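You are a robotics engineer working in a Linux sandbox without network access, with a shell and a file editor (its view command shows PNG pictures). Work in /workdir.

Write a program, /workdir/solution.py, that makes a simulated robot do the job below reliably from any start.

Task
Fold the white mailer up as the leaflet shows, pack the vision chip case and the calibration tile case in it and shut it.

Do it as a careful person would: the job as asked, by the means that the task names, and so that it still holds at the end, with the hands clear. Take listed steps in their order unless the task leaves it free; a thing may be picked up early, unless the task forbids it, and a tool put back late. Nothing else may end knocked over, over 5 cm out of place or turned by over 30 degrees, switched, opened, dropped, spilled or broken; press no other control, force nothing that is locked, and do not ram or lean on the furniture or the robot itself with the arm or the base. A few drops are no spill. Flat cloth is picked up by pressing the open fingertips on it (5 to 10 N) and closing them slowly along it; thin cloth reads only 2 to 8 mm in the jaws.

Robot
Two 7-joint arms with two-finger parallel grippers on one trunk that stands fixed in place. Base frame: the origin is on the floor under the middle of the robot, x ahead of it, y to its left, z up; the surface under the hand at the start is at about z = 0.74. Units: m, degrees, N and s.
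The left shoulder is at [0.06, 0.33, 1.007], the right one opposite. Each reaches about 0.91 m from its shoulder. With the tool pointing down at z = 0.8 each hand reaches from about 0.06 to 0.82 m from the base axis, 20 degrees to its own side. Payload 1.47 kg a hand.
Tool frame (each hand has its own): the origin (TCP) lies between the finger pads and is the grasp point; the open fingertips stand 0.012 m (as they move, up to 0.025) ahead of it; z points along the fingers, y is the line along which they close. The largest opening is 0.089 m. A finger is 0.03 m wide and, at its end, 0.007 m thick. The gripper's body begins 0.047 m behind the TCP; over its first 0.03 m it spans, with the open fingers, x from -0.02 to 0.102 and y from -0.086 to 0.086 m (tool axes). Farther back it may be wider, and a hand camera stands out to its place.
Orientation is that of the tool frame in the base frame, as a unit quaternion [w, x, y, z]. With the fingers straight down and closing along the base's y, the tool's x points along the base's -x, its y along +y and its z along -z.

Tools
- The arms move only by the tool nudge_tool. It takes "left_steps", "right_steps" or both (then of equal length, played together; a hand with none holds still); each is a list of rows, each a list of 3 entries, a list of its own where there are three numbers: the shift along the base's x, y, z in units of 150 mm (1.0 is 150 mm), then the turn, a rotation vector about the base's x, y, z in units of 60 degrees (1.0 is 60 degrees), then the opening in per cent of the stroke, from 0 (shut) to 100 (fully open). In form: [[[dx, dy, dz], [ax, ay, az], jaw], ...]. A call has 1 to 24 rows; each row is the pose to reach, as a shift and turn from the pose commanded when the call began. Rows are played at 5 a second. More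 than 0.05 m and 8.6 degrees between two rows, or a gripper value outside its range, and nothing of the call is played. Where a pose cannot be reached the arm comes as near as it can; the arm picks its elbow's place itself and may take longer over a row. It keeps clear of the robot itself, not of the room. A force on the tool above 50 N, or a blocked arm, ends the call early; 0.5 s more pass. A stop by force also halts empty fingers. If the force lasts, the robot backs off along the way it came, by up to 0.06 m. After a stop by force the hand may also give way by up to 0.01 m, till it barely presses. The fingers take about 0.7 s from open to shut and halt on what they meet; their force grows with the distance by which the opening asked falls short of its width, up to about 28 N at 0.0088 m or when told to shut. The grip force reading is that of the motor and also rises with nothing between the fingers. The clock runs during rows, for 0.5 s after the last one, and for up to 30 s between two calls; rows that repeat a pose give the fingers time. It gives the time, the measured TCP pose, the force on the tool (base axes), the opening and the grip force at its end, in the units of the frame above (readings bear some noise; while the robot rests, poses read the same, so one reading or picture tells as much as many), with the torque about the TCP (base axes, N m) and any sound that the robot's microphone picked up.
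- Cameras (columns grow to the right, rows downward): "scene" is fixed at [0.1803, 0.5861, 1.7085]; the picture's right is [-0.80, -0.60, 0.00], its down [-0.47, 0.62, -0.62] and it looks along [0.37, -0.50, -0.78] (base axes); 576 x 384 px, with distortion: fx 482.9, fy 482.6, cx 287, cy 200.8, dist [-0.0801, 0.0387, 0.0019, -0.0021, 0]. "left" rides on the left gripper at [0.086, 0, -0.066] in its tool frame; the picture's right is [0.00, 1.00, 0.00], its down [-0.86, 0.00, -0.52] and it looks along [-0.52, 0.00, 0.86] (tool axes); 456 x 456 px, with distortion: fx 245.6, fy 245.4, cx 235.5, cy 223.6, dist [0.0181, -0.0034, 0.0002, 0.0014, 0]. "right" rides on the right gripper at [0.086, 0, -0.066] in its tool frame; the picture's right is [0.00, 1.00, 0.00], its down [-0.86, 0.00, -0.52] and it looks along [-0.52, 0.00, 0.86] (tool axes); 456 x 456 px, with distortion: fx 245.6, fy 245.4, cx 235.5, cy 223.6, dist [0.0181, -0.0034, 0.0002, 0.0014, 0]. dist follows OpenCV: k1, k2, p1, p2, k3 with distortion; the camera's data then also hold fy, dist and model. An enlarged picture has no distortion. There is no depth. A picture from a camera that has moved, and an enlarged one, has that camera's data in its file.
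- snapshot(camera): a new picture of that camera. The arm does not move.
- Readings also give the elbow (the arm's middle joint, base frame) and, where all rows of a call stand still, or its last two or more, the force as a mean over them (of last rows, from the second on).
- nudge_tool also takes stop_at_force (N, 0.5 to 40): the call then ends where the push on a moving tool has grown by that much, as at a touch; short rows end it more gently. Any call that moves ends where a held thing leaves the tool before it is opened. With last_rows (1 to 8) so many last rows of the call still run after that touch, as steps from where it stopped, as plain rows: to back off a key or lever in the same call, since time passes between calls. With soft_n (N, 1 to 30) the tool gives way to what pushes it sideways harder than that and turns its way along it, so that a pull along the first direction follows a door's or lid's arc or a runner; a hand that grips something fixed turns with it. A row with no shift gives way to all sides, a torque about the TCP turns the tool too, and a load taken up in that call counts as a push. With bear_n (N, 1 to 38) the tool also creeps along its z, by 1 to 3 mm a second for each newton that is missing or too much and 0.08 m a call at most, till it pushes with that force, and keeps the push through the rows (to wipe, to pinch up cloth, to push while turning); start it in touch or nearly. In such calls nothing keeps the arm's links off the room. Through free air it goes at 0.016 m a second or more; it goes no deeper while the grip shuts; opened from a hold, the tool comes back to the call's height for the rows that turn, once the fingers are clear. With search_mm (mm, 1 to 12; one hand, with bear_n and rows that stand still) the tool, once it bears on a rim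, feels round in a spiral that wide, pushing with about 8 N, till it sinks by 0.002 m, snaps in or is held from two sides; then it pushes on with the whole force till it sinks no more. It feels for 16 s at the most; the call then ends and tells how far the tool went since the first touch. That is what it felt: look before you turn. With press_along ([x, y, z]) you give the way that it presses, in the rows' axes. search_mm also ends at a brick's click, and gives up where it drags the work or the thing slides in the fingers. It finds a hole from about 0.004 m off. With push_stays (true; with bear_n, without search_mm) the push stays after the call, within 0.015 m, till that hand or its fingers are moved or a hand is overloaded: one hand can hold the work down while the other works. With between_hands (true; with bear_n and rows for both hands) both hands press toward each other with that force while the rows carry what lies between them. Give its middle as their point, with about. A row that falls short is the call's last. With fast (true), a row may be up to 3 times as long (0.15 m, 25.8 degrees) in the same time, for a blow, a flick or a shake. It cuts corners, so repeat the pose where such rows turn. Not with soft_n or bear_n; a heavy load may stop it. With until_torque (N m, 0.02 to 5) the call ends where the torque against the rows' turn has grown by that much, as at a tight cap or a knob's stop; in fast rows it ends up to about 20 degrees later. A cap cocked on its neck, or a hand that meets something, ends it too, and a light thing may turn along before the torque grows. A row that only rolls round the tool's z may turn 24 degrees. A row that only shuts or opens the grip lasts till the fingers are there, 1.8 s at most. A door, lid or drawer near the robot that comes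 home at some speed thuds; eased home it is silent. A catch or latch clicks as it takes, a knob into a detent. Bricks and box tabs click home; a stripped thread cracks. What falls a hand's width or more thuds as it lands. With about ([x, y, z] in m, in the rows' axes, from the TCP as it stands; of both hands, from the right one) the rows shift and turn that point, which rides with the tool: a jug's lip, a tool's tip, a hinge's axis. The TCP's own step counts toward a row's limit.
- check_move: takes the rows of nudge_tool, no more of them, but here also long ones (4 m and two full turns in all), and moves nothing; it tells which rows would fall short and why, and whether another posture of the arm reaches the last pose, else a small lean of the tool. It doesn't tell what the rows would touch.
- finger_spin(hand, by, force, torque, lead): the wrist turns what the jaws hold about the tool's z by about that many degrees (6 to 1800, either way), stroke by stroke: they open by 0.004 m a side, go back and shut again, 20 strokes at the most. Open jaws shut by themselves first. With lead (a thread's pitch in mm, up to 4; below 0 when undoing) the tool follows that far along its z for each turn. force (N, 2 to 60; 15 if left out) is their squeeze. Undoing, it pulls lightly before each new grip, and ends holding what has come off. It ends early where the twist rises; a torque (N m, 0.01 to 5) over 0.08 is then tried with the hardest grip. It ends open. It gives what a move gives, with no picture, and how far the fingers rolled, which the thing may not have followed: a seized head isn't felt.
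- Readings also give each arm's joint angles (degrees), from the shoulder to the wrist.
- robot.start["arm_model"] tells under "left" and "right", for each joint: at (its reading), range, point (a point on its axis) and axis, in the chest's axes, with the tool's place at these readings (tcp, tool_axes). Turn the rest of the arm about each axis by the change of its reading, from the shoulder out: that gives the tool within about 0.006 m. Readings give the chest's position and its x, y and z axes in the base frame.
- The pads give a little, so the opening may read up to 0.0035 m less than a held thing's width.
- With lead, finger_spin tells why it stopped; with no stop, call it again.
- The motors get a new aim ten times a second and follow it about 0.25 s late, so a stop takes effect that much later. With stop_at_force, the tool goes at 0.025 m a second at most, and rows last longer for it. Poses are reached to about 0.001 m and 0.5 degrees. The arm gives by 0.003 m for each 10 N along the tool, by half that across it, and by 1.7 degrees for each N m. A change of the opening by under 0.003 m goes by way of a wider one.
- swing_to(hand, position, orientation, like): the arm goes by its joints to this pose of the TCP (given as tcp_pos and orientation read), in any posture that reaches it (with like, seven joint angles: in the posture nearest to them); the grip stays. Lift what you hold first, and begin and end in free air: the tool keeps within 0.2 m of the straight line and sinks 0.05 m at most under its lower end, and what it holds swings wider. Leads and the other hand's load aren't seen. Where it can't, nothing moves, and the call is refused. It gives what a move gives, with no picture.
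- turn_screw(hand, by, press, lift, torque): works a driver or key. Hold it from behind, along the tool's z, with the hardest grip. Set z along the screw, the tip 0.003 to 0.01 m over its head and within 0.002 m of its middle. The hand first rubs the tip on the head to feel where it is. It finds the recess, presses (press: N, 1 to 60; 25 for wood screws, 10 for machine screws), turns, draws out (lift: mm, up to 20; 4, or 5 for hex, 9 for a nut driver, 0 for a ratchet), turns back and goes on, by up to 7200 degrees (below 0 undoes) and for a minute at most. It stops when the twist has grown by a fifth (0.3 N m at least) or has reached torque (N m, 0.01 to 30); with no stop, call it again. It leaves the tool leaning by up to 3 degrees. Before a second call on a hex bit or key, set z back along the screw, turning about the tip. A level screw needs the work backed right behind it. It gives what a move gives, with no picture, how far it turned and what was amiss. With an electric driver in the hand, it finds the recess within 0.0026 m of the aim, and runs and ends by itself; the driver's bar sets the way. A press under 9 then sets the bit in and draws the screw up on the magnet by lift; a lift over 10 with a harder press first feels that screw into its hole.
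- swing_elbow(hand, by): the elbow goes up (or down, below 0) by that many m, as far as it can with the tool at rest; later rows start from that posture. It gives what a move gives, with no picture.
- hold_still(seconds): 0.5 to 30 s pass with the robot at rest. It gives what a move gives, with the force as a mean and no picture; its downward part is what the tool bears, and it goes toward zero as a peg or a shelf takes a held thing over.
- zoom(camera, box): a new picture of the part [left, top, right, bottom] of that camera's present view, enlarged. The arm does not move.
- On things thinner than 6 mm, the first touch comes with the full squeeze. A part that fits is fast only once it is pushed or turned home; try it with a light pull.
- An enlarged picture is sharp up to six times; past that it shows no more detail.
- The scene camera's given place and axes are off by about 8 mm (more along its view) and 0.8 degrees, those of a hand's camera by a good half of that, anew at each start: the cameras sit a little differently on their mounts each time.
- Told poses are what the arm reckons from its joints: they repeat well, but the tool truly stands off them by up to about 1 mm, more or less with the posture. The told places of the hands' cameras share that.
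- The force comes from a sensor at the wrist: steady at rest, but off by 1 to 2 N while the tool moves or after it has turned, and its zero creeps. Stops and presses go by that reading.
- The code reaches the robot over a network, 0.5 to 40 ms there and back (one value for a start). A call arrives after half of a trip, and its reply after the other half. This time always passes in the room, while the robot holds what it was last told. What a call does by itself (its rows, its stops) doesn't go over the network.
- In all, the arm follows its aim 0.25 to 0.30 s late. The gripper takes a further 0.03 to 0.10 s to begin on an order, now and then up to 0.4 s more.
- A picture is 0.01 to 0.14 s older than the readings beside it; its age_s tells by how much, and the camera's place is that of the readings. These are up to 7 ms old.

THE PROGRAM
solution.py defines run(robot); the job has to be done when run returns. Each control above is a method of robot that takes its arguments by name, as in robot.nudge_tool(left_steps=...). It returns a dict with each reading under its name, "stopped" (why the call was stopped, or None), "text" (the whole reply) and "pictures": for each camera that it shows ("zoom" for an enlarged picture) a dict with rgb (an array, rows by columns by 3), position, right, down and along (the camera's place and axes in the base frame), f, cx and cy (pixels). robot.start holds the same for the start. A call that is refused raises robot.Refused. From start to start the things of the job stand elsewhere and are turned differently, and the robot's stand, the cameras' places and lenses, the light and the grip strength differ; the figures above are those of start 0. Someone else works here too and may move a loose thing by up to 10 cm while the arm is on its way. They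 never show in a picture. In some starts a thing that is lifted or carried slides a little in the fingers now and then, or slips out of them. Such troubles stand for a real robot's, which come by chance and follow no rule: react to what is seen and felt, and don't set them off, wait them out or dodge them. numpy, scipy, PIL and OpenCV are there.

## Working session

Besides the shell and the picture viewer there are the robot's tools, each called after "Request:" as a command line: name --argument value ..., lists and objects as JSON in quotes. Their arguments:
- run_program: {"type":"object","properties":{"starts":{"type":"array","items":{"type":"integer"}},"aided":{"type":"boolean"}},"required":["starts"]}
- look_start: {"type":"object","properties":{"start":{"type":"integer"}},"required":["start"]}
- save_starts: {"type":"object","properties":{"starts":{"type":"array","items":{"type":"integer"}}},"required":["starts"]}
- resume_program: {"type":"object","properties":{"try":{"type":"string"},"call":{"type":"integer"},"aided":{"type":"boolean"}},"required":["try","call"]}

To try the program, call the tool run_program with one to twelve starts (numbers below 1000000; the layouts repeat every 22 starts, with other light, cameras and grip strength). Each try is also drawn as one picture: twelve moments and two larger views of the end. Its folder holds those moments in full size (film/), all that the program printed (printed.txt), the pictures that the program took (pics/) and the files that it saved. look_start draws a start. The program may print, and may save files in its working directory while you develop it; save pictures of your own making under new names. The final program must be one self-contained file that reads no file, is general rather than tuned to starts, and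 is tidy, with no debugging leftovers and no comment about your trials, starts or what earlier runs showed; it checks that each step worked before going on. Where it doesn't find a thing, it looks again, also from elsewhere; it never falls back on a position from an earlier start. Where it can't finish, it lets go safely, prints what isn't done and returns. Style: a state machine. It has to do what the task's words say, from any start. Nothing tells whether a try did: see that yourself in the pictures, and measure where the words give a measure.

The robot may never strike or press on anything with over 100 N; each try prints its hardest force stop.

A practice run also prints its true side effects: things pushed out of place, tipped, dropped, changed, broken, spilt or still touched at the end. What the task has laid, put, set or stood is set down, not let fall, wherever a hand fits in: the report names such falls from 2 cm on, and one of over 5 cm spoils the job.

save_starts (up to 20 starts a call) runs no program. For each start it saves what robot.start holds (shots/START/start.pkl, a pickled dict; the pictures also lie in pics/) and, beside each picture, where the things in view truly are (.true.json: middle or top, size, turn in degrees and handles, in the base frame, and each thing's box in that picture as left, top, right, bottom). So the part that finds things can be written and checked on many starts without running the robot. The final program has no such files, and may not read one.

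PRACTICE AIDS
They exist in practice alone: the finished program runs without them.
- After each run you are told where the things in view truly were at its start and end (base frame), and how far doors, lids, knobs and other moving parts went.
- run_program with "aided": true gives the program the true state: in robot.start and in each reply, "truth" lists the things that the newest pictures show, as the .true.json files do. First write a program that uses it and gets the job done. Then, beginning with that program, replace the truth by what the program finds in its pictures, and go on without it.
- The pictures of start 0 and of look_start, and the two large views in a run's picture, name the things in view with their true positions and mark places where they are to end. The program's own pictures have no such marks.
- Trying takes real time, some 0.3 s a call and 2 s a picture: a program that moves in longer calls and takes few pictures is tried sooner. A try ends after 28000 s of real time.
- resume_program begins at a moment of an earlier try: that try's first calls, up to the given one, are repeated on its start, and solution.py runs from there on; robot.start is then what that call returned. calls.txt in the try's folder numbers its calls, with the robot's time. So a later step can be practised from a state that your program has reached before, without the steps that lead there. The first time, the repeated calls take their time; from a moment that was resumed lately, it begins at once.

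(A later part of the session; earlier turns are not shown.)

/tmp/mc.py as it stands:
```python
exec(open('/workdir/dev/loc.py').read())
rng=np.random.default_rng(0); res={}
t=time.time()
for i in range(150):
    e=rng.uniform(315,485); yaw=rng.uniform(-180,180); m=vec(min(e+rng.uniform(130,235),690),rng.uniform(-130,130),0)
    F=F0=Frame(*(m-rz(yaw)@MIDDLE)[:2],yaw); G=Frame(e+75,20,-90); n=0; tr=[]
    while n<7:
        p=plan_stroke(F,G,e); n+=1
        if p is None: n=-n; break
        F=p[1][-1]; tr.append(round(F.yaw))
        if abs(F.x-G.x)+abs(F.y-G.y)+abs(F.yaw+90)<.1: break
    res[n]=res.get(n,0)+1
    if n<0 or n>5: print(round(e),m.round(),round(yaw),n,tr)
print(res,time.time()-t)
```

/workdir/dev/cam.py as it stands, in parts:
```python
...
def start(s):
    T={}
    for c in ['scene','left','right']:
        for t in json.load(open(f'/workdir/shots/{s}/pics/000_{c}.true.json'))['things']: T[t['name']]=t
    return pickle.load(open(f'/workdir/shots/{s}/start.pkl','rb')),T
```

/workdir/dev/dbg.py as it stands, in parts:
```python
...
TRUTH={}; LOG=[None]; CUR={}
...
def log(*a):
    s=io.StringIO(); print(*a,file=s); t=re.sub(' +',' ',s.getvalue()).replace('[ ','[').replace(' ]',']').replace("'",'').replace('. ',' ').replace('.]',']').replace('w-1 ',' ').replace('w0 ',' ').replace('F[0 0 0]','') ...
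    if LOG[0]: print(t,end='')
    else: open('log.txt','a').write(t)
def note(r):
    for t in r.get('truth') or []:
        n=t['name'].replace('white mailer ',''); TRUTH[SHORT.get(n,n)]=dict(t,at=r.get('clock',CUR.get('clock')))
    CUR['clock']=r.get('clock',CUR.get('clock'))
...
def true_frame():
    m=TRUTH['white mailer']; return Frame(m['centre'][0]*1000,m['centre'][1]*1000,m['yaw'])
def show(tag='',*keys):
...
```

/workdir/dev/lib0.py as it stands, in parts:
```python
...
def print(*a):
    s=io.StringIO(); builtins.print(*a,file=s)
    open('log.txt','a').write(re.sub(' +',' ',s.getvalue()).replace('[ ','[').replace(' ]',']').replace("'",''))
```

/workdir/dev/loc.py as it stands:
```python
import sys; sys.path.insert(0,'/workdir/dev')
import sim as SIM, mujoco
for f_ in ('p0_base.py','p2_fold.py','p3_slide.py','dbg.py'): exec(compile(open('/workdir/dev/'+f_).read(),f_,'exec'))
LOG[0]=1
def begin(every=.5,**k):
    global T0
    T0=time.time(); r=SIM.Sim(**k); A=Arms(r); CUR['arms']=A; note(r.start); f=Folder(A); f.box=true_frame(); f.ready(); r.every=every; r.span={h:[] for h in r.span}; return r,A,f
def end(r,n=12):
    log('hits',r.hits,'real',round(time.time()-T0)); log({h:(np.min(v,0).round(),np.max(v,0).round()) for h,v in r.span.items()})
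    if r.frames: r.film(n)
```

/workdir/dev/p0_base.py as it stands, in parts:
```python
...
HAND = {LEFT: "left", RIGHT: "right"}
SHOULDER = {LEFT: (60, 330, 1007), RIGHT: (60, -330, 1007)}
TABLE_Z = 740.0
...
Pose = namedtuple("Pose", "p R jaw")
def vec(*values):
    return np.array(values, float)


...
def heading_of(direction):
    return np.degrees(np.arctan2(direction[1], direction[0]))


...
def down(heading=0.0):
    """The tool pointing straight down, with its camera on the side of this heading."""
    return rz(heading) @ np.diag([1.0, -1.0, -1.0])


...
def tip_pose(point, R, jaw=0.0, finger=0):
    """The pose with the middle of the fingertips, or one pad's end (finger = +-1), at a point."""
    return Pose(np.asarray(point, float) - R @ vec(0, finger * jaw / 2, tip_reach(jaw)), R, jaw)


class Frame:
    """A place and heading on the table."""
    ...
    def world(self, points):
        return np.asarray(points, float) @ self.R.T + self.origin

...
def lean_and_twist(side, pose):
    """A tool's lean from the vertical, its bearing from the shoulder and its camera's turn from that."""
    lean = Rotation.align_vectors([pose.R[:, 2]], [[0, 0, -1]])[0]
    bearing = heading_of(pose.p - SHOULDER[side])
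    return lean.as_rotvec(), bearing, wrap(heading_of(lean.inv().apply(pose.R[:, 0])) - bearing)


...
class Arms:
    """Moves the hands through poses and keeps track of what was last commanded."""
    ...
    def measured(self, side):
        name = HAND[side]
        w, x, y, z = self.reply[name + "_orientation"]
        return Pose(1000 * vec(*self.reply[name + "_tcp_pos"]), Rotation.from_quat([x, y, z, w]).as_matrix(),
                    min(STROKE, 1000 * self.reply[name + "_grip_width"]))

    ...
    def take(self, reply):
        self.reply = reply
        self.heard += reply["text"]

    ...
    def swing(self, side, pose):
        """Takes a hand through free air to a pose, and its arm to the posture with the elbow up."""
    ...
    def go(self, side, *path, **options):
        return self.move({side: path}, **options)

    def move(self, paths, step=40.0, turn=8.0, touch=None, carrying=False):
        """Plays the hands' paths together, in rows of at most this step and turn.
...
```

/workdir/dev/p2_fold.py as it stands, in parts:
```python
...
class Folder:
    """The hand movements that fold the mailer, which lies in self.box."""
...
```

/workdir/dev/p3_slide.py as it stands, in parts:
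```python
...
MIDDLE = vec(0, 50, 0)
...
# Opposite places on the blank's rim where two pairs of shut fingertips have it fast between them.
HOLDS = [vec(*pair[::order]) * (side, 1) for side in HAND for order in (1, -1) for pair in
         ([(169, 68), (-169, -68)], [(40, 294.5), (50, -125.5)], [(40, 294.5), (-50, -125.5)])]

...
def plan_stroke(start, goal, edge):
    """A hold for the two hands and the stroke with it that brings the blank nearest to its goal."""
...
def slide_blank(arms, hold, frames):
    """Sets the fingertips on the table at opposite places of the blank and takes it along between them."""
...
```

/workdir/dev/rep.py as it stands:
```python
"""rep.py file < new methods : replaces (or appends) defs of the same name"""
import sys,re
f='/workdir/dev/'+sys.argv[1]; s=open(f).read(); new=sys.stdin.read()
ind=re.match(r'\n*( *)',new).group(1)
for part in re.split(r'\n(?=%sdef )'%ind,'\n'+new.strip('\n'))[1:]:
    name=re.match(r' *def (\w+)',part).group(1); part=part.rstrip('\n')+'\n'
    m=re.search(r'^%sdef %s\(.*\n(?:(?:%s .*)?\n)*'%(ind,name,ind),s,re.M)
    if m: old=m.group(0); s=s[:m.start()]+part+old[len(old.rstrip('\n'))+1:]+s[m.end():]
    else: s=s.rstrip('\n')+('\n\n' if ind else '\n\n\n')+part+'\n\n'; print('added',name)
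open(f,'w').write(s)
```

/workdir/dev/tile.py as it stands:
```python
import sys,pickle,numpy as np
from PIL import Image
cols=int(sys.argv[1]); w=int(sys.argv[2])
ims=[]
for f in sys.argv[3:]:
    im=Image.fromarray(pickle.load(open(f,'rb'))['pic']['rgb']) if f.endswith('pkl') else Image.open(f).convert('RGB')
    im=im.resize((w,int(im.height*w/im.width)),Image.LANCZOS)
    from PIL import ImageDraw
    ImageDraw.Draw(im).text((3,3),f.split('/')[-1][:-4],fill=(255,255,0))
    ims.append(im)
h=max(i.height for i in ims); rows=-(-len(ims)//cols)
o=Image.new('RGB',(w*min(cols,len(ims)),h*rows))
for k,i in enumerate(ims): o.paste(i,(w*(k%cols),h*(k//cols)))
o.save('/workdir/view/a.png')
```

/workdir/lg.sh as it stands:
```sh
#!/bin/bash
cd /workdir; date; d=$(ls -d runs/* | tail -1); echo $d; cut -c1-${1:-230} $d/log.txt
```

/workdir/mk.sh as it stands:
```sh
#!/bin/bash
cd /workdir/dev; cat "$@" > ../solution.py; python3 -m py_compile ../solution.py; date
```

```bash
cd /workdir && python3 - <<'E'
s=open('dev/p3_slide.py').read()
s=s.replace('''         ([(169, 68), (-169, -68)], [(40, 294.5), (50, -125.5)], [(40, 294.5), (-50, -125.5)])]''','''         ([(169, 68), (-169, -68)], [(103, 242), (-169, -68)],
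          [(40, 294.5), (50, -125.5)], [(40, 294.5), (-50, -125.5)])]''').replace("for side in HAND for order in (1, -1) for pair in\n","for pair in\n").replace("(-50, -125.5)])]","(-50, -125.5)]) for side in HAND for order in (1, -1)]")
open('dev/p3_slide.py','w').write(s)
E
python3 /tmp/mc.py
cat > dev/e13.py <<'E'
EDGES={432:320,666:480,614:358,570:446,440:330,594:432}
def snap(A,side,tag):
    if LOG[0]: return
    r=A.robot.snapshot(camera=HAND[side]); A.take(r)
    pickle.dump({'pic':r['pictures'][HAND[side]],'side':side,'truth':dict(TRUTH),'jaw':A.measured(side).jaw},open(f'{tag}_{HAND[side]}.pkl','wb'))
def post(side): return tip_pose((540,-side*360,TABLE_Z+320),down(-side*90))
def survey(A):
    for side in HAND: A.swing(side,post(side))
    A.move({s:[post(s)] for s in HAND})
    for side in HAND: snap(A,side,'a')
    m=true_frame().world(MIDDLE); m[0]=min(m[0],600)
    for side in HAND:
        A.go(side,tip_pose(m+(0,-side*110,270),down(-side*90))); snap(A,side,'b')
        A.go(side,tip_pose(m+(-60,side*50,250),down(side*130))); snap(A,side,'c')
        A.go(side,post(side))
def lay(A,e):
    G=Frame(e+75,20,-90)
    for i in range(5):
        F=true_frame()
        if abs(F.x-G.x)<5 and abs(F.y-G.y)<15 and abs(F.yaw+90)<3: break
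        p=plan_stroke(F,G,e); log('plan',p[0],round(p[1][-1].x),round(p[1][-1].y),round(p[1][-1].yaw))
        slide_blank(A,*p); show('after')
def run(robot):
    A=Arms(robot); CUR['arms']=A; note(robot.start); f=Folder(A)
    e=EDGES[round(true_frame().x)]
    try:
        survey(A); lay(A,e)
    except Trouble as x: log(x)
E
cat > /tmp/t8.py <<'E'
exec(open('/workdir/dev/loc.py').read()); exec(open('/workdir/dev/e13.py').read())
x,y,yaw,e=map(float,sys.argv[1:])
r,A,f=begin(x=x,y=y,yaw=yaw,edge=e)
r.view=(-20,40,1)
try: survey(A); lay(A,e)
except Trouble as e: log(e)
end(r,12)
E
python3 /tmp/t8.py 666 -4 129 480
```

```text
475 [ 690. -115.    0.] -134 -1 []
484 [665. -20.   0.] 101 -1 []
458 [690. 123.   0.] -27 -1 []
{1: 56, 2: 72, 3: 19, -1: 3} 5.353123188018799
plan {-1: ([169., -68]), 1: ([-103., 242])} 653 70 176
landed 45.5 l[181 -80 0] F[4.6 3.5 7.1] r[-115 254 0] F[3.3 6 10] @666,-4,129 
 ! 46.8 [force over 50 N]
a move was force over 50 N
hits {} real 17
{left: (([-4., 0., -13., 61., -12., 41., -83]), ([29., 36., 21., 103., 0., 85., 118])), right: (([-4., -9., -9., 79., -9., 32., -89]), ([19., 25., 22., 125., 0., 82., 111]))}
```

```bash
cd /workdir && grep -n "friction\|50" dev/sim.py | cut -c1-220 | head -20
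```

```text
38:    mesh('palm',[(x,y*s,z) for z,xs,y in ((-46,(-15,24),36),(-54,(-21,29),50),(-105,(-31,36),49),(-152,(-37,37),36)) for x in xs for s in (1,-1)])
44:            kp=[700,600,600,500,400,400,35][i]
55:            <geom name="{h} pad{s}" type="box" size=".015 .002 .0195" pos="0 {.002*s} .0048" {c} friction=".85" rgba=".2 .5 .2 1"/><geom name="{h} fin{s}" type="mesh" mesh="fin{s}" {c} friction=".6" rgba=".3 .3 .3 1"/
64:        j='<freejoint name="floor"/>' if not p.parent else f'<joint name="{n}" pos="{S(p.pivot/1000)}" axis="{S(p.axis)}" armature="2e-5" damping="{.006*w}" frictionloss="{.015*w}" stiffness="{w}" solreffriction=".004
69:        if 'inner' in n: site+=''.join(f'<geom name="{n} tab{y}" type="box" pos="{np.sign(p.pivot[0])*(TAB-.003)} {y} .0015" size=".003 .011 .00145" contype="8" conaffinity="0" density="150"/>' for y in (-.031,.031))
71:        return f'<body name="{n}">{j}{site}<geom name="{n}" {shape} density="150" rgba="{col} 1"/>'+''.join(panel(k) for k,v in PANELS.items() if v.parent==n)+'</body>'
75:    return f'''<mujoco><compiler angle="radian"/><option timestep=".002" integrator="implicitfast" cone="elliptic" impratio="10" noslip_iterations="3"/><default><geom friction=".45" solref=".005 1" solimp=".99 .99 .00
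82:        cases=cases or {'vision chip case':((85,48,18),(650,400,53)),'calibration tile case':((70,52,18),(650,-380,135))}; s.cases=cases
154:            if s.play(q,T,lambda F:any(np.linalg.norm(F[h]-F0[h])>(stop_at_force or 999) or np.linalg.norm(F[h])>50 for h in rows)):
155:                st="as much as was asked" if stop_at_force else 'force over 50 N'
```

```bash
cd /workdir && ./mk.sh p0_base.py p2_fold.py p3_slide.py dbg.py e13.py
```

```text
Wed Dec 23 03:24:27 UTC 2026
```

Request:
run_program --starts '[18,2]' --aided true

```text
start 18: the program ran to its end; ended at 7 s after 2 calls; force stops 1, the hardest at 50 N; side effects: none; picture: runs/030_start18/film.png
truly, at the start (base frame, m): white mailer middle [0.666, -0.004, 0.741], turned 129.0 degrees; vision chip case middle [0.657, 0.337, 0.749], turned -90.0 degrees; white mailer inside top [0.663, -0.007, 0.743], turned 129.0 degrees; calibration tile case middle [0.827, -0.324, 0.749], turned 167.0 degrees; white mailer right inner wall middle [0.54, 0.152, 0.741], turned to 0.0 degrees (shut 90.0, open 0.0); white mailer right wall top middle [0.561, 0.126, 0.741], turned to 0.0 degrees (shut 90.0, open 0.0); white mailer right back ear middle [0.518, 0.038, 0.741], turned to 0.0 degrees (shut 90.0, open 0.0); white mailer right outer wall middle [0.582, 0.1, 0.741], turned to -0.0 degrees (shut 90.0, open 0.0); white mailer right lid wing middle [0.455, -0.027, 0.741], turned to 0.0 degrees (shut 90.0, open 0.0); white mailer right front ear middle [0.655, 0.149, 0.741], turned to -0.0 degrees (shut 90.0, open 0.0); white mailer back wall middle [0.596, -0.061, 0.741], turned to -0.0 degrees (shut 90.0, open 0.0)
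truly, at the end (base frame, m): white mailer middle [0.666, -0.004, 0.741], turned 129.0 degrees; vision chip case middle [0.657, 0.337, 0.749], turned -90.0 degrees; white mailer inside top [0.663, -0.007, 0.743], turned 129.0 degrees; calibration tile case middle [0.827, -0.324, 0.749], turned 167.0 degrees; white mailer right inner wall middle [0.54, 0.152, 0.741], turned to 0.0 degrees (shut 90.0, open 0.0); white mailer right wall top middle [0.561, 0.126, 0.741], turned to 0.0 degrees (shut 90.0, open 0.0); white mailer right front ear middle [0.655, 0.149, 0.741], turned to -0.0 degrees (shut 90.0, open 0.0); white mailer right outer wall middle [0.582, 0.1, 0.741], turned to -0.0 degrees (shut 90.0, open 0.0)
truly, parts that move: white mailer right inner wall turns from 90 (shut) to 0 (open) degrees: 0 at the start, 0 to 0 on the way, 0 at the end; white mailer right wall top turns from 90 (shut) to 0 (open) degrees: 0 at the start, 0 to 0 on the way, 0 at the end; white mailer right back ear turns from 90 (shut) to 0 (open) degrees: 0 at the start, 0 to 0 on the way, 0 at the end; white mailer right outer wall turns from 90 (shut) to 0 (open) degrees: -0 at the start, -0 to -0 on the way, -0 at the end; white mailer right lid wing turns from 90 (shut) to 0 (open) degrees: 0 at the start, 0 to 0 on the way, 0 at the end; white mailer right front ear turns from 90 (shut) to 0 (open) degrees: -0 at the start, -0 to -0 on the way, -0 at the end; white mailer back wall turns from 90 (shut) to 0 (open) degrees: -0 at the start, -0 to -0 on the way, -0 at the end

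start 2: the program crashed; ended at 12 s after 4 calls; force stops 0; side effects: none; picture: runs/030_start2/film.png
truly, at the start (base frame, m): white mailer middle [0.432, 0.032, 0.741], turned -91.0 degrees; vision chip case middle [0.533, 0.439, 0.749], turned -28.0 degrees; white mailer inside top [0.436, 0.032, 0.743], turned -91.0 degrees; calibration tile case middle [0.56, -0.304, 0.749], turned -4.0 degrees; white mailer right inner wall middle [0.428, -0.169, 0.741], turned to 0.0 degrees (shut 90.0, open 0.0); white mailer right wall top middle [0.429, -0.136, 0.741], turned to 0.0 degrees (shut 90.0, open 0.0); white mailer left inner wall middle [0.436, 0.233, 0.741], turned to 0.0 degrees (shut 90.0, open 0.0); white mailer right outer wall middle [0.43, -0.102, 0.741], turned to -0.0 degrees (shut 90.0, open 0.0); white mailer left wall top middle [0.435, 0.2, 0.741], turned to 0.0 degrees (shut 90.0, open 0.0); white mailer left outer wall middle [0.435, 0.166, 0.741], turned to -0.0 degrees (shut 90.0, open 0.0); white mailer right back ear middle [0.518, -0.096, 0.741], turned to 0.0 degrees (shut 90.0, open 0.0); white mailer right front ear middle [0.342, -0.092, 0.741], turned to -0.0 degrees (shut 90.0, open 0.0); white mailer left back ear middle [0.523, 0.157, 0.741], turned to 0.0 degrees (shut 90.0, open 0.0); white mailer left front ear middle [0.346, 0.16, 0.741], turned to -0.0 degrees (shut 90.0, open 0.0); white mailer right lid wing middle [0.608, -0.086, 0.741], turned to 0.0 degrees (shut 90.0, open 0.0); white mailer left lid wing middle [0.613, 0.143, 0.741], turned to 0.0 degrees (shut 90.0, open 0.0)
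truly, at the end (base frame, m): white mailer middle [0.432, 0.032, 0.741], turned -91.0 degrees; vision chip case middle [0.533, 0.439, 0.749], turned -28.0 degrees; white mailer inside top [0.436, 0.032, 0.743], turned -91.0 degrees; calibration tile case middle [0.56, -0.304, 0.749], turned -4.0 degrees; white mailer left inner wall middle [0.436, 0.233, 0.741], turned to 0.0 degrees (shut 90.0, open 0.0); white mailer left wall top middle [0.435, 0.2, 0.741], turned to 0.0 degrees (shut 90.0, open 0.0); white mailer left back ear middle [0.523, 0.157, 0.741], turned to 0.0 degrees (shut 90.0, open 0.0); white mailer left outer wall middle [0.435, 0.166, 0.741], turned to -0.0 degrees (shut 90.0, open 0.0); white mailer right inner wall middle [0.428, -0.169, 0.741], turned to 0.0 degrees (shut 90.0, open 0.0); white mailer left lid wing middle [0.613, 0.143, 0.741], turned to 0.0 degrees (shut 90.0, open 0.0); white mailer right wall top middle [0.429, -0.136, 0.741], turned to 0.0 degrees (shut 90.0, open 0.0); white mailer right back ear middle [0.518, -0.096, 0.741], turned to 0.0 degrees (shut 90.0, open 0.0); white mailer left front ear middle [0.346, 0.16, 0.741], turned to -0.0 degrees (shut 90.0, open 0.0); white mailer right outer wall middle [0.43, -0.102, 0.741], turned to -0.0 degrees (shut 90.0, open 0.0); white mailer right lid wing middle [0.608, -0.086, 0.741], turned to 0.0 degrees (shut 90.0, open 0.0)
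truly, parts that move: white mailer right inner wall turns from 90 (shut) to 0 (open) degrees: 0 at the start, 0 to 0 on the way, 0 at the end; white mailer right wall top turns from 90 (shut) to 0 (open) degrees: 0 at the start, 0 to 0 on the way, 0 at the end; white mailer left inner wall turns from 90 (shut) to 0 (open) degrees: 0 at the start, 0 to 0 on the way, 0 at the end; white mailer right outer wall turns from 90 (shut) to 0 (open) degrees: -0 at the start, -0 to -0 on the way, -0 at the end; white mailer left wall top turns from 90 (shut) to 0 (open) degrees: 0 at the start, 0 to 0 on the way, 0 at the end; white mailer left outer wall turns from 90 (shut) to 0 (open) degrees: -0 at the start, -0 to -0 on the way, -0 at the end; white mailer right back ear turns from 90 (shut) to 0 (open) degrees: 0 at the start, 0 to 0 on the way, 0 at the end; white mailer right front ear turns from 90 (shut) to 0 (open) degrees: -0 at the start, -0 to -0 on the way, -0 at the end
Traceback (most recent call last):
  File "solution.py", line 708, in run
    survey(A); lay(A,e)
    ~~~~~~^^^
  File "solution.py", line 691, in survey
    for side in HAND: snap(A,side,'a')
                      ~~~~^^^^^^^^^^^^
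  File "solution.py", line 685, in snap
    r=A.robot.snapshot(camera=HAND[side]); A.take(r)
                                           ~~~~~~^^^
  File "solution.py", line 661, in take
    j=r[h+'_joint angles']
      ~^^^^^^^^^^^^^^^^^^^
KeyError: 'left_joint angles'
```

```bash
cd /workdir; cut -c1-170 runs/030*/log.txt runs/031*/log.txt; ls -l --time-style=full-iso runs/03[01]*/film.png
```

```text
 ! 6.9 [stopped (right hand): the force on the tool passed its limit at 50 N (the readings are from after the stop); the commanded pose is now the measured on]
the right arm was stopped: stopped (right hand): the force on the tool passed its limit at 50 N (the readings are from after the stop); the commanded pose is now the meas
 j right [83 -24 -51 123 -19 74 -140] [0.0889, -0.423, 1.2882]
-rw-r--r-- 1 agent agent 791879 1970-01-01 00:00:00.000000000 +0000 runs/030_start18/film.png
-rw-r--r-- 1 agent agent 861095 1970-01-01 00:00:00.000000000 +0000 runs/030_start2/film.pngcut: 'runs/031*/log.txt': No such file or directory
```

```bash
cd /workdir && ls runs/030_start18/film; python3 dev/tile.py 3 500 runs/030_start18/film/{00,05,11}* shots/18/pics/000_right.png shots/3/pics/000_right.png shots/12/pics/000_scene.png; python3 - <<'E'
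import sys; sys.path.insert(0,'dev')
from cam import *
np.set_printoptions(precision=2,suppress=True,linewidth=200)
for s in range(20):
    st,T=start(s); print(s,np.array(st['right_tcp_pos']),np.array(st['right_joint angles']).round().astype(int),np.array(st['right_elbow']),np.array(st['left_tcp_pos']),np.array(st['left_joint angles']).round().astype(int))
E
```

```text
00_0s.png
01_0s.png
02_0s.png
03_6s.png
04_6s.png
05_6s.png
06_6s.png
07_6s.png
08_6s.png
09_7s.png
10_7s.png
11_7s.png
0 [ 0.42 -0.19  1.04] [  82  -30  -49  121  -22   80 -138] [ 0.08 -0.45  1.28] [0.33 0.62 1.08] [-56 -15   7 114   2  82 131]
1 [ 0.44 -0.13  1.02] [  47   -9  -18  118   -3   70 -150] [ 0.07 -0.34  1.3 ] [0.36 0.29 1.08] [  65  -46  -36  127  -26   93 -143]
2 [ 0.43 -0.17  1.02] [  83  -24  -51  123  -19   74 -140] [ 0.09 -0.42  1.29] [0.45 0.26 1.02] [  75  -29  -53  123  -23   76 -149]
3 [ 0.46 -0.66  1.02] [  25   57 -103   95   56   98  104] [ 0.3  -0.28  1.18] [0.45 0.29 1.  ] [  76  -33  -57  126  -28   75 -149]
4 [ 0.42 -0.2   1.07] [  81  -30  -47  118  -22   84 -139] [ 0.08 -0.45  1.28] [0.45 0.66 1.08] [-27   8 -15  89   2  83 138]
5 [ 0.48 -0.23  0.98] [  80  -17  -61  124  -17   66 -153] [ 0.09 -0.4   1.29] [0.43 0.17 1.02] [  39  -14  -14  123   -4   71 -153]
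6 [ 0.39 -0.26  1.07] [  73  -43  -41  125  -26   90 -140] [ 0.04 -0.5   1.25] [0.38 0.57 1.07] [-48 -15   9 115   2  80 140]
7 [ 0.26 -0.55  1.02] [-45 -37  -3 140  -2  76 133] [-0.04 -0.24  1.27] [0.45 0.12 1.05] [  41   -8  -12  113   -2   75 -150]
8 [ 0.43 -0.16  1.06] [  86  -22  -50  114  -18   81 -140] [ 0.09 -0.41  1.29] [0.45 0.29 0.99] [  75  -35  -57  128  -30   75 -148]
9 [ 0.43 -0.17  1.08] [  84  -26  -48  113  -19   84 -140] [ 0.09 -0.43  1.29] [0.39 0.25 1.08] [  50  -32  -27  124  -14   86 -152]
10 [ 0.41 -0.22  1.05] [  79  -35  -46  123  -24   84 -139] [ 0.07 -0.47  1.27] [0.45 0.12 1.01] [  41   -7  -12  117   -2   70 -150]
11 [ 0.28 -0.53  1.  ] [-44 -36   1 144   1  73 136] [-0.03 -0.24  1.27] [0.35 0.6  1.01] [-40 -15  -3 126  -1  69 137]
12 [ 0.28 -0.53  1.05] [-48 -37   4 135   2  82 135] [-0.03 -0.23  1.27] [0.45 0.22 1.06] [  69  -22  -45  117  -15   80 -151]
13 [ 0.41 -0.21  1.03] [  79  -33  -48  126  -24   79 -138] [ 0.07 -0.47  1.27] [0.49 0.62 1.01] [ -2   9 -35 100   5  73 142]
14 [ 0.49 -0.34  0.99] [  81  -29  -71  120  -29   73 -158] [ 0.09 -0.47  1.27] [0.45 0.1  1.02] [  28   -5    2  113    0   72 -150]
15 [ 0.43 -0.18  1.02] [  82  -27  -50  123  -21   76 -139] [ 0.09 -0.44  1.28] [0.35 0.61 1.06] [-53 -15   8 117   2  79 134]
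16 [ 0.53 -0.23  0.99] [ -68   28   92  109  -29   74 -146] [ 0.16 -0.43  1.27] [0.58 0.27 0.98] [ 122  -34  -99  101  -35   76 -149]
17 [ 0.44 -0.15  1.06] [  86  -21  -51  113  -16   80 -140] [ 0.1  -0.41  1.29] [0.54 0.34 0.98] [ 100  -41  -82  111  -42   79 -150]
18 [ 0.27 -0.53  1.08] [-48 -36   3 130   2  86 135] [-0.03 -0.23  1.28] [0.42 0.2  1.05] [  38  -20  -16  122   -6   77 -155]
19 [ 0.56 -0.28  1.  ] [ 113  -37  -88  104  -37   80 -147] [ 0.18 -0.47  1.24] [0.37 0.13 1.08] [  61  -24  -23  120   -9   83 -138]
```

View /workdir/view/a.png

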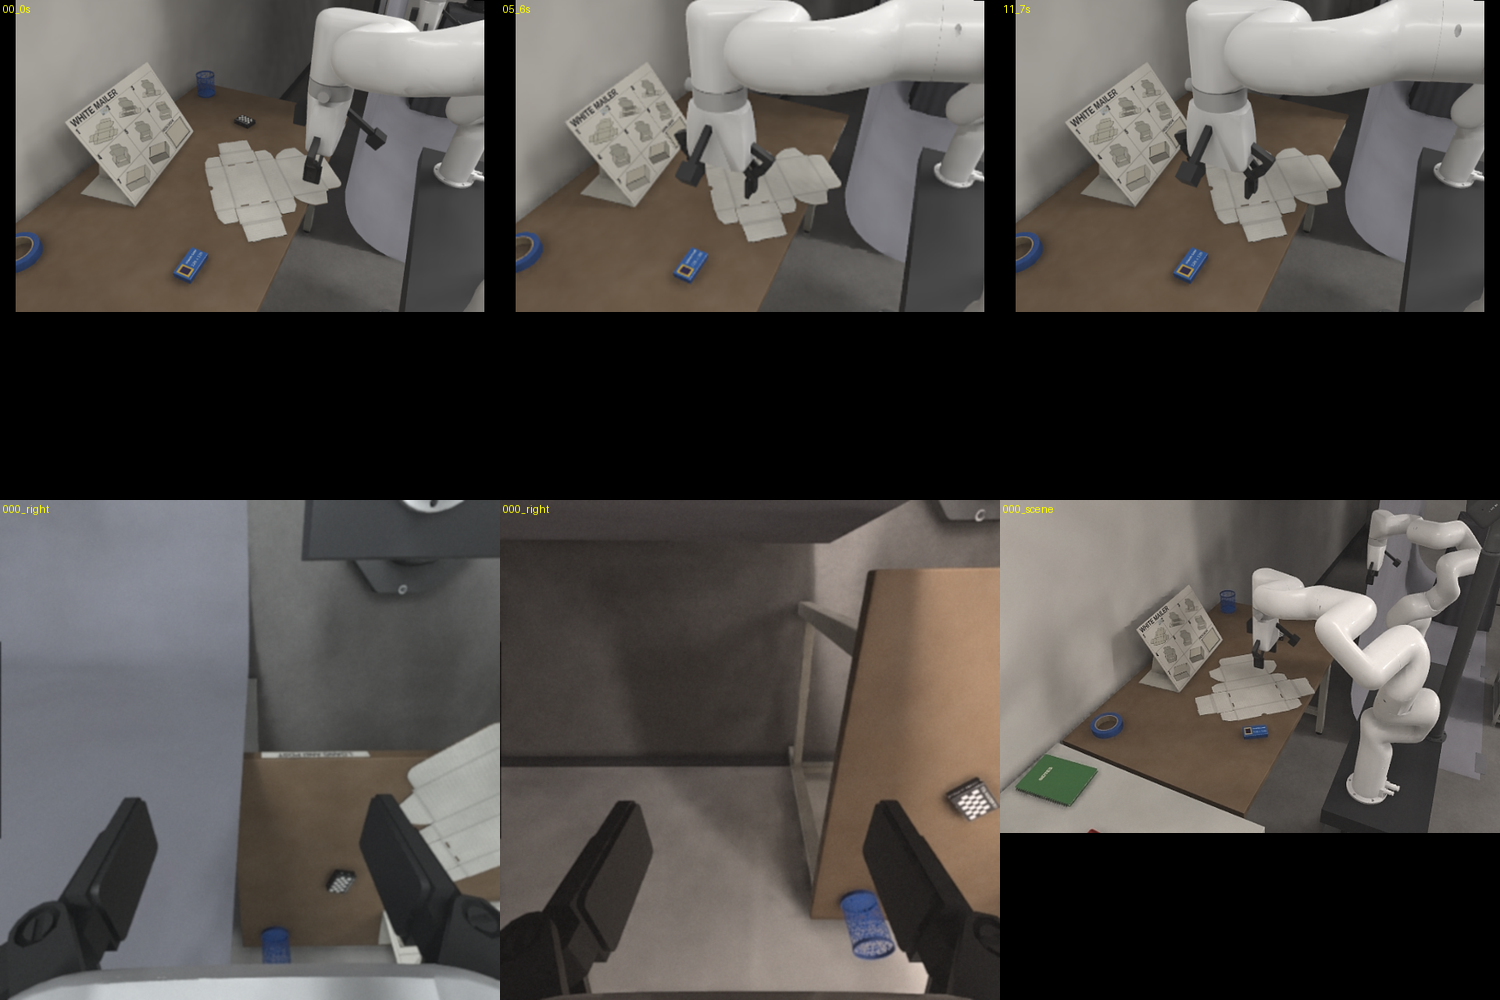

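```bash
cd /workdir && python3 dev/rep.py p2_fold.py <<'E'
    def ready(self):
        """Brings the hands to the middle, where they have room to turn, and the elbows up."""
        arms = self.arms
        spots = {side: vec(500, -side * 260, 1050) for side in HAND}
        twists = {side: lean_and_twist(side, arms.aim[side])[2] for side in HAND}
        arms.move({side: [Pose(spots[side], down(heading_of(spots[side] - SHOULDER[side]) + twists[side]), 0)]
                   for side in HAND})
        for side in HAND:
            arms.swing(side, Pose(spots[side], down(-side * 90), 0))
E
python3 - <<'E'
s=open('dev/e13.py').read()
s=s.replace("A.take(r)","note(r)").replace("    for side in HAND: A.swing(side,post(side))\n","").replace("        survey(A); lay","        f.ready(); survey(A); lay")
open('dev/e13.py','w').write(s)
E
./mk.sh p0_base.py p2_fold.py p3_slide.py dbg.py e13.py; python3 /tmp/t8.py 666 -4 129 480 | head -3
```

```text
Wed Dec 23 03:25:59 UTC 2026
plan {-1: ([169., -68]), 1: ([-103., 242])} 653 70 176
landed 46.2 l[181 -80 0] F[4.6 3.5 7.1] r[-115 254 0] F[3.3 6.1 10] @666,-4,129 
 ! 47.5 [force over 50 N]
```

Request:
run_program --starts '[18]' --aided true

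```text
start 18: the program ran to its end; ended at 81 s after 35 calls; force stops 0; side effects: none; picture: runs/031_start18/film.png
truly, at the start (base frame, m): white mailer middle [0.666, -0.004, 0.741], turned 129.0 degrees; vision chip case middle [0.657, 0.337, 0.749], turned -90.0 degrees; white mailer inside top [0.663, -0.007, 0.743], turned 129.0 degrees; calibration tile case middle [0.827, -0.324, 0.749], turned 167.0 degrees; white mailer right inner wall middle [0.54, 0.152, 0.741], turned to 0.0 degrees (shut 90.0, open 0.0); white mailer right wall top middle [0.561, 0.126, 0.741], turned to 0.0 degrees (shut 90.0, open 0.0); white mailer right back ear middle [0.518, 0.038, 0.741], turned to 0.0 degrees (shut 90.0, open 0.0); white mailer right outer wall middle [0.582, 0.1, 0.741], turned to -0.0 degrees (shut 90.0, open 0.0); white mailer right lid wing middle [0.455, -0.027, 0.741], turned to 0.0 degrees (shut 90.0, open 0.0); white mailer right front ear middle [0.655, 0.149, 0.741], turned to -0.0 degrees (shut 90.0, open 0.0); white mailer back wall middle [0.596, -0.061, 0.741], turned to -0.0 degrees (shut 90.0, open 0.0)
truly, at the end (base frame, m): white mailer middle [0.555, 0.02, 0.742], turned -89.0 degrees; vision chip case middle [0.657, 0.337, 0.749], turned -90.0 degrees; white mailer inside top [0.559, 0.02, 0.743], turned -89.0 degrees; calibration tile case middle [0.827, -0.324, 0.749], turned 167.0 degrees; white mailer right back ear middle [0.644, -0.106, 0.742], turned to 0.0 degrees (shut 90.0, open 0.0); white mailer left front ear middle [0.466, 0.145, 0.742], turned to 0.1 degrees (shut 90.0, open 0.0); white mailer right wall top middle [0.557, -0.148, 0.742], turned to 0.1 degrees (shut 90.0, open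 0.0); white mailer left wall top middle [0.553, 0.187, 0.742], turned to 0.0 degrees (shut 90.0, open 0.0); white mailer left inner wall middle [0.553, 0.221, 0.742], turned to 0.0 degrees (shut 90.0, open 0.0); white mailer right inner wall middle [0.557, -0.182, 0.742], turned to 0.0 degrees (shut 90.0, open 0.0); white mailer right outer wall middle [0.556, -0.114, 0.741], turned to -0.0 degrees (shut 90.0, open 0.0); white mailer left outer wall middle [0.554, 0.154, 0.742], turned to 0.0 degrees (shut 90.0, open 0.0); white mailer right lid wing middle [0.734, -0.093, 0.742], turned to 0.0 degrees (shut 90.0, open 0.0); white mailer right front ear middle [0.468, -0.107, 0.742], turned to 0.1 degrees (shut 90.0, open 0.0); white mailer left back ear middle [0.642, 0.147, 0.742], turned to 0.0 degrees (shut 90.0, open 0.0); white mailer back wall middle [0.645, 0.02, 0.742], turned to -0.0 degrees (shut 90.0, open 0.0)
truly, parts that move: white mailer right inner wall turns from 90 (shut) to 0 (open) degrees: 0 at the start, 0 to 0 on the way, 0 at the end; white mailer right wall top turns from 90 (shut) to 0 (open) degrees: 0 at the start, 0 to 0.1 on the way, 0.1 at the end; white mailer right back ear turns from 90 (shut) to 0 (open) degrees: 0 at the start, 0 to 0 on the way, 0 at the end; white mailer right outer wall turns from 90 (shut) to 0 (open) degrees: -0 at the start, -0 to -0 on the way, -0 at the end; white mailer right lid wing turns from 90 (shut) to 0 (open) degrees: 0 at the start, 0 to 0 on the way, 0 at the end; white mailer right front ear turns from 90 (shut) to 0 (open) degrees: -0 at the start, -0 to 0.1 on the way, 0.1 at the end; white mailer back wall turns from 90 (shut) to 0 (open) degrees: -0 at the start, -0 to -0 on the way, -0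 at the end; white mailer tuck flap turns from 90 (shut) to 0 (open) degrees: -0 at the start, -0 to 0.1 on the way, -0 at the end
```

```bash
cd /workdir && ./lg.sh 170
```

```text
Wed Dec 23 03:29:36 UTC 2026
runs/031_start18
 j left [33 -7 -23 110 -3 76 -158] [0.0809, 0.34, 1.3042]
plan {-1: ([169., -68]), 1: ([-103., 242])} 653 70 176
landed 48.8 l[181 -80 -0] F[1.6 0.7 2.8] r[-115 254 0] F[-0.5 1.6 3.9] @666,-4,129 
in 50.2 l[170 -71 -0] F[0.3 -2.4 4.1] r[-101 242 0] F[-0.2 3.5 6.2] @666,-6,129 
there 55.2 l[171 -67 -0] F[-2.5 -3.5 6.6] r[-107 239 0] F[1.3 2.6 5] @654,69,175 
after 56.8 l[174 -72 91] F[-0.1 -0.4 0] r[-107 246 91] F[0.2 0.3 0.4] @654,70,176 
plan {-1: ([-50 , -125.5]), 1: ([40 , 294.5])} 551 2 -129
landed 61.0 l[-62 -137 -1] F[1.5 -0.3 3.1] r[52 306 0] F[1.6 0.4 4.2] @654,70,176 
in 62.4 l[-50 -127 -1] F[-0.5 -2.5 2.1] r[40 295 0] F[2.2 2.6 5.2] @654,70,176 
there 67.3 l[-44 -128 -0] F[-2.4 -0.3 5.5] r[33 296 0] F[3.6 0.7 5.9] @553,3,-131 
after 68.9 l[-47 -130 90] F[0.2 0.1 -0.2] r[36 300 90] F[0.2 -0.2 0.6] @552,4,-131 
plan {-1: ([-169., -68]), 1: ([169., 68])} 555 20 -90
landed 73.0 l[-181 -80 -0] F[0.8 -1.2 3] r[181 80 0] F[2.4 -1.7 6.8] @552,4,-131 
in 74.4 l[-171 -71 -0] F[-2.4 -3.9 4.8] r[170 70 0] F[4.5 3.9 5.9] @553,3,-131 
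there 79.2 l[-170 -68 -0] F[-2.5 1.9 5] r[169 67 0] F[3.5 -2.4 6.2] @555,19,-90 
after 80.7 l[-174 -69 90] F[0.3 0.4 0.3] r[174 69 91] F[-0.6 0 0.5] @555,20,-89 
```

```bash
cd /workdir && sed -i 's/EDGES={/EDGES={518:384,464:350,/' dev/e13.py && sed -i 's/survey(A); lay(A,e)/survey(A)/' dev/e13.py && ./mk.sh p0_base.py p2_fold.py p3_slide.py dbg.py e13.py
```

```text
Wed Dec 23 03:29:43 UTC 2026
```

Request:
run_program --starts '[3,5,15]' --aided true

```text
start 3: the program ran to its end; ended at 44 s after 20 calls; force stops 0; side effects: none; picture: runs/032_start3/film.png
truly, at the start (base frame, m): white mailer middle [0.518, 0.012, 0.741], turned -127.0 degrees; vision chip case middle [0.559, 0.454, 0.749], turned -43.0 degrees; white mailer inside top [0.521, 0.01, 0.743], turned -127.0 degrees; calibration tile case middle [0.685, -0.303, 0.749], turned -137.0 degrees; white mailer left front ear middle [0.524, 0.166, 0.741], turned to -0.0 degrees (shut 90.0, open 0.0); white mailer left wall top middle [0.62, 0.145, 0.741], turned to 0.0 degrees (shut 90.0, open 0.0); white mailer front wall middle [0.447, 0.066, 0.741], turned to 0.0 degrees (shut 90.0, open 0.0); white mailer left inner wall middle [0.64, 0.172, 0.741], turned to 0.0 degrees (shut 90.0, open 0.0); white mailer left outer wall middle [0.599, 0.118, 0.741], turned to -0.0 degrees (shut 90.0, open 0.0); white mailer left back ear middle [0.665, 0.059, 0.741], turned to 0.0 degrees (shut 90.0, open 0.0); white mailer right front ear middle [0.371, -0.035, 0.741], turned to -0.0 degrees (shut 90.0, open 0.0); white mailer back wall middle [0.589, -0.042, 0.741], turned to -0.0 degrees (shut 90.0, open 0.0)
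truly, at the end (base frame, m): white mailer middle [0.518, 0.012, 0.741], turned -127.0 degrees; vision chip case middle [0.559, 0.454, 0.749], turned -43.0 degrees; white mailer inside top [0.521, 0.01, 0.743], turned -127.0 degrees; calibration tile case middle [0.685, -0.303, 0.749], turned -137.0 degrees; white mailer right lid wing middle [0.59, -0.187, 0.741], turned to 0.0 degrees (shut 90.0, open 0.0); white mailer left front ear middle [0.524, 0.166, 0.741], turned to -0.0 degrees (shut 90.0, open 0.0); white mailer left inner wall middle [0.64, 0.172, 0.741], turned to 0.0 degrees (shut 90.0, open 0.0); white mailer right back ear middle [0.511, -0.142, 0.741], turned to 0.0 degrees (shut 90.0, open 0.0); white mailer left wall top middle [0.62, 0.145, 0.741], turned to 0.0 degrees (shut 90.0, open 0.0); white mailer left outer wall middle [0.599, 0.118, 0.741], turned to -0.0 degrees (shut 90.0, open 0.0); white mailer right inner wall middle [0.396, -0.148, 0.741], turned to 0.0 degrees (shut 90.0, open 0.0); white mailer right wall top middle [0.416, -0.121, 0.741], turned to 0.0 degrees (shut 90.0, open 0.0); white mailer tuck flap middle [0.726, -0.147, 0.741], turned to -0.0 degrees (shut 90.0, open 0.0); white mailer right outer wall middle [0.437, -0.095, 0.741], turned to -0.0 degrees (shut 90.0, open 0.0); white mailer lid middle [0.659, -0.096, 0.741], turned to -0.0 degrees (shut 90.0, open 0.0)
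truly, parts that move: white mailer left front ear turns from 90 (shut) to 0 (open) degrees: -0 at the start, -0 to -0 on the way, -0 at the end; white mailer left wall top turns from 90 (shut) to 0 (open) degrees: 0 at the start, 0 to 0 on the way, 0 at the end; white mailer front wall turns from 90 (shut) to 0 (open) degrees: 0 at the start, 0 to 0 on the way, 0 at the end; white mailer left inner wall turns from 90 (shut) to 0 (open) degrees: 0 at the start, 0 to 0 on the way, 0 at the end; white mailer left outer wall turns from 90 (shut) to 0 (open) degrees: -0 at the start, -0 to -0 on the way, -0 at the end; white mailer left back ear turns from 90 (shut) to 0 (open) degrees: 0 at the start, 0 to 0 on the way, 0 at the end; white mailer right front ear turns from 90 (shut) to 0 (open) degrees: -0 at the start, -0 to -0 on the way, -0 at the end; white mailer back wall turns from 90 (shut) to 0 (open) degrees: -0 at the start, -0 to -0 on the way, -0 at the end

start 5: the program ran to its end; ended at 45 s after 20 calls; force stops 0; side effects: none; picture: runs/032_start5/film.png
truly, at the start (base frame, m): white mailer middle [0.464, -0.024, 0.741], turned -66.0 degrees; vision chip case middle [0.493, 0.294, 0.749], turned -170.0 degrees; white mailer inside top [0.467, -0.023, 0.743], turned -66.0 degrees; calibration tile case middle [0.675, -0.269, 0.749], turned -24.0 degrees; white mailer right front ear middle [0.434, -0.175, 0.741], turned to -0.0 degrees (shut 90.0, open 0.0); white mailer right inner wall middle [0.545, -0.208, 0.741], turned to 0.0 degrees (shut 90.0, open 0.0); white mailer right wall top middle [0.531, -0.178, 0.741], turned to 0.0 degrees (shut 90.0, open 0.0); white mailer right outer wall middle [0.518, -0.147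, 0.741], turned to -0.0 degrees (shut 90.0, open 0.0); white mailer left inner wall middle [0.383, 0.16, 0.741], turned to 0.0 degrees (shut 90.0, open 0.0); white mailer left wall top middle [0.396, 0.13, 0.741], turned to 0.0 degrees (shut 90.0, open 0.0); white mailer left outer wall middle [0.41, 0.099, 0.741], turned to -0.0 degrees (shut 90.0, open 0.0); white mailer left back ear middle [0.494, 0.127, 0.741], turned to 0.0 degrees (shut 90.0, open 0.0); white mailer right back ear middle [0.595, -0.104, 0.741], turned to 0.0 degrees (shut 90.0, open 0.0); white mailer front wall middle [0.382, -0.06, 0.741], turned to 0.0 degrees (shut 90.0, open 0.0); white mailer left front ear middle [0.332, 0.056, 0.741], turned to -0.0 degrees (shut 90.0, open 0.0); white mailer left lid wing middle [0.581, 0.152, 0.741], turned to 0.0 degrees (shut 90.0, open 0.0)
truly, at the end (base frame, m): white mailer middle [0.464, -0.024, 0.741], turned -66.0 degrees; vision chip case middle [0.493, 0.294, 0.749], turned -170.0 degrees; white mailer inside top [0.467, -0.023, 0.743], turned -66.0 degrees; calibration tile case middle [0.675, -0.269, 0.749], turned -24.0 degrees; white mailer right inner wall middle [0.545, -0.208, 0.741], turned to 0.0 degrees (shut 90.0, open 0.0); white mailer right wall top middle [0.531, -0.178, 0.741], turned to 0.0 degrees (shut 90.0, open 0.0); white mailer left lid wing middle [0.581, 0.152, 0.741], turned to 0.0 degrees (shut 90.0, open 0.0); white mailer right front ear middle [0.434, -0.175, 0.741], turned to -0.0 degrees (shut 90.0, open 0.0); white mailer right outer wall middle [0.518, -0.147, 0.741], turned to -0.0 degrees (shut 90.0, open 0.0); white mailer left back ear middle [0.494, 0.127, 0.741], turned to 0.0 degrees (shut 90.0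, open 0.0); white mailer left inner wall middle [0.383, 0.16, 0.741], turned to 0.0 degrees (shut 90.0, open 0.0); white mailer right back ear middle [0.595, -0.104, 0.741], turned to 0.0 degrees (shut 90.0, open 0.0); white mailer left wall top middle [0.396, 0.13, 0.741], turned to 0.0 degrees (shut 90.0, open 0.0)
truly, parts that move: white mailer right front ear turns from 90 (shut) to 0 (open) degrees: -0 at the start, -0 to -0 on the way, -0 at the end; white mailer right inner wall turns from 90 (shut) to 0 (open) degrees: 0 at the start, 0 to 0 on the way, 0 at the end; white mailer right wall top turns from 90 (shut) to 0 (open) degrees: 0 at the start, 0 to 0 on the way, 0 at the end; white mailer right outer wall turns from 90 (shut) to 0 (open) degrees: -0 at the start, -0 to -0 on the way, -0 at the end; white mailer left inner wall turns from 90 (shut) to 0 (open) degrees: 0 at the start, 0 to 0 on the way, 0 at the end; white mailer left wall top turns from 90 (shut) to 0 (open) degrees: 0 at the start, 0 to 0 on the way, 0 at the end; white mailer left outer wall turns from 90 (shut) to 0 (open) degrees: -0 at the start, -0 to -0 on the way, -0 at the end; white mailer left back ear turns from 90 (shut) to 0 (open) degrees: 0 at the start, 0 to 0 on the way, 0 at the end

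start 15: the program ran to its end; ended at 45 s after 20 calls; force stops 0; side effects: none; picture: runs/032_start15/film.png
truly, at the start (base frame, m): white mailer middle [0.44, 0.018, 0.741], turned -93.0 degrees; vision chip case middle [0.693, 0.212, 0.749], turned -129.0 degrees; white mailer inside top [0.444, 0.017, 0.743], turned -93.0 degrees; calibration tile case middle [0.658, -0.23, 0.749], turned -127.0 degrees; white mailer right inner wall middle [0.429, -0.183, 0.741], turned to 0.0 degrees (shut 90.0, open 0.0); white mailer right wall top middle [0.431, -0.15, 0.741], turned to 0.0 degrees (shut 90.0, open 0.0); white mailer right outer wall middle [0.433, -0.116, 0.741], turned to -0.0 degrees (shut 90.0, open 0.0); white mailer right front ear middle [0.345, -0.103, 0.741], turned to -0.0 degrees (shut 90.0, open 0.0); white mailer right back ear middle [0.521, -0.113, 0.741], turned to 0.0 degrees (shut 90.0, open 0.0); white mailer right lid wing middle [0.612, -0.106, 0.741], turned to 0.0 degrees (shut 90.0, open 0.0); white mailer front wall middle [0.351, 0.023, 0.741], turned to 0.0 degrees (shut 90.0, open 0.0); white mailer back wall middle [0.53, 0.013, 0.741], turned to -0.0 degrees (shut 90.0, open 0.0); white mailer lid middle [0.617, 0.008, 0.741], turned to -0.0 degrees (shut 90.0, open 0.0); white mailer tuck flap middle [0.702, 0.003, 0.741], turned to -0.0 degrees (shut 90.0, open 0.0); white mailer left outer wall middle [0.448, 0.152, 0.741], turned to -0.0 degrees (shut 90.0, open 0.0); white mailer left front ear middle [0.359, 0.148, 0.741], turned to -0.0 degrees (shut 90.0, open 0.0)
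truly, at the end (base frame, m): white mailer middle [0.44, 0.018, 0.741], turned -93.0 degrees; vision chip case middle [0.693, 0.212, 0.749], turned -129.0 degrees; white mailer inside top [0.444, 0.017, 0.743], turned -93.0 degrees; calibration tile case middle [0.658, -0.23, 0.749], turned -127.0 degrees; white mailer left inner wall middle [0.451, 0.219, 0.741], turned to 0.0 degrees (shut 90.0, open 0.0); white mailer left wall top middle [0.449, 0.185, 0.741], turned to 0.0 degrees (shut 90.0, open 0.0); white mailer right inner wall middle [0.429, -0.183, 0.741], turned to 0.0 degrees (shut 90.0, open 0.0); white mailer left back ear middle [0.535, 0.139, 0.741], turned to 0.0 degrees (shut 90.0, open 0.0); white mailer left outer wall middle [0.448, 0.152, 0.741], turned to -0.0 degrees (shut 90.0, open 0.0); white mailer right wall top middle [0.431, -0.15, 0.741], turned to 0.0 degrees (shut 90.0, open 0.0); white mailer right back ear middle [0.521, -0.113, 0.741], turned to 0.0 degrees (shut 90.0, open 0.0); white mailer left lid wing middle [0.625, 0.122, 0.741], turned to 0.0 degrees (shut 90.0, open 0.0); white mailer right lid wing middle [0.612, -0.106, 0.741], turned to 0.0 degrees (shut 90.0, open 0.0); white mailer right outer wall middle [0.433, -0.116, 0.741], turned to -0.0 degrees (shut 90.0, open 0.0); white mailer left front ear middle [0.359, 0.148, 0.741], turned to -0.0 degrees (shut 90.0, open 0.0)
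truly, parts that move: white mailer right inner wall turns from 90 (shut) to 0 (open) degrees: 0 at the start, 0 to 0 on the way, 0 at the end; white mailer right wall top turns from 90 (shut) to 0 (open) degrees: 0 at the start, 0 to 0 on the way, 0 at the end; white mailer right outer wall turns from 90 (shut) to 0 (open) degrees: -0 at the start, -0 to -0 on the way, -0 at the end; white mailer right front ear turns from 90 (shut) to 0 (open) degrees: -0 at the start, -0 to -0 on the way, -0 at the end; white mailer right back ear turns from 90 (shut) to 0 (open) degrees: 0 at the start, 0 to 0 on the way, 0 at the end; white mailer right lid wing turns from 90 (shut) to 0 (open) degrees: 0 at the start, 0 to 0 on the way, 0 at the end; white mailer front wall turns from 90 (shut) to 0 (open) degrees: 0 at the start, 0 to 0 on the way, 0 at the end; white mailer back wall turns from 90 (shut) to 0 (open) degrees: -0 at the start, -0 to -0 on the way, -0 at the end
```

```bash
cd /workdir; cat runs/032*/log.txt; python3 dev/tile.py 6 260 runs/031_start18/*.pkl runs/032*/*.pkl
```

```text
 j left [88 -22 -67 110 -20 80 -157] [0.1042, 0.4209, 1.287]
```

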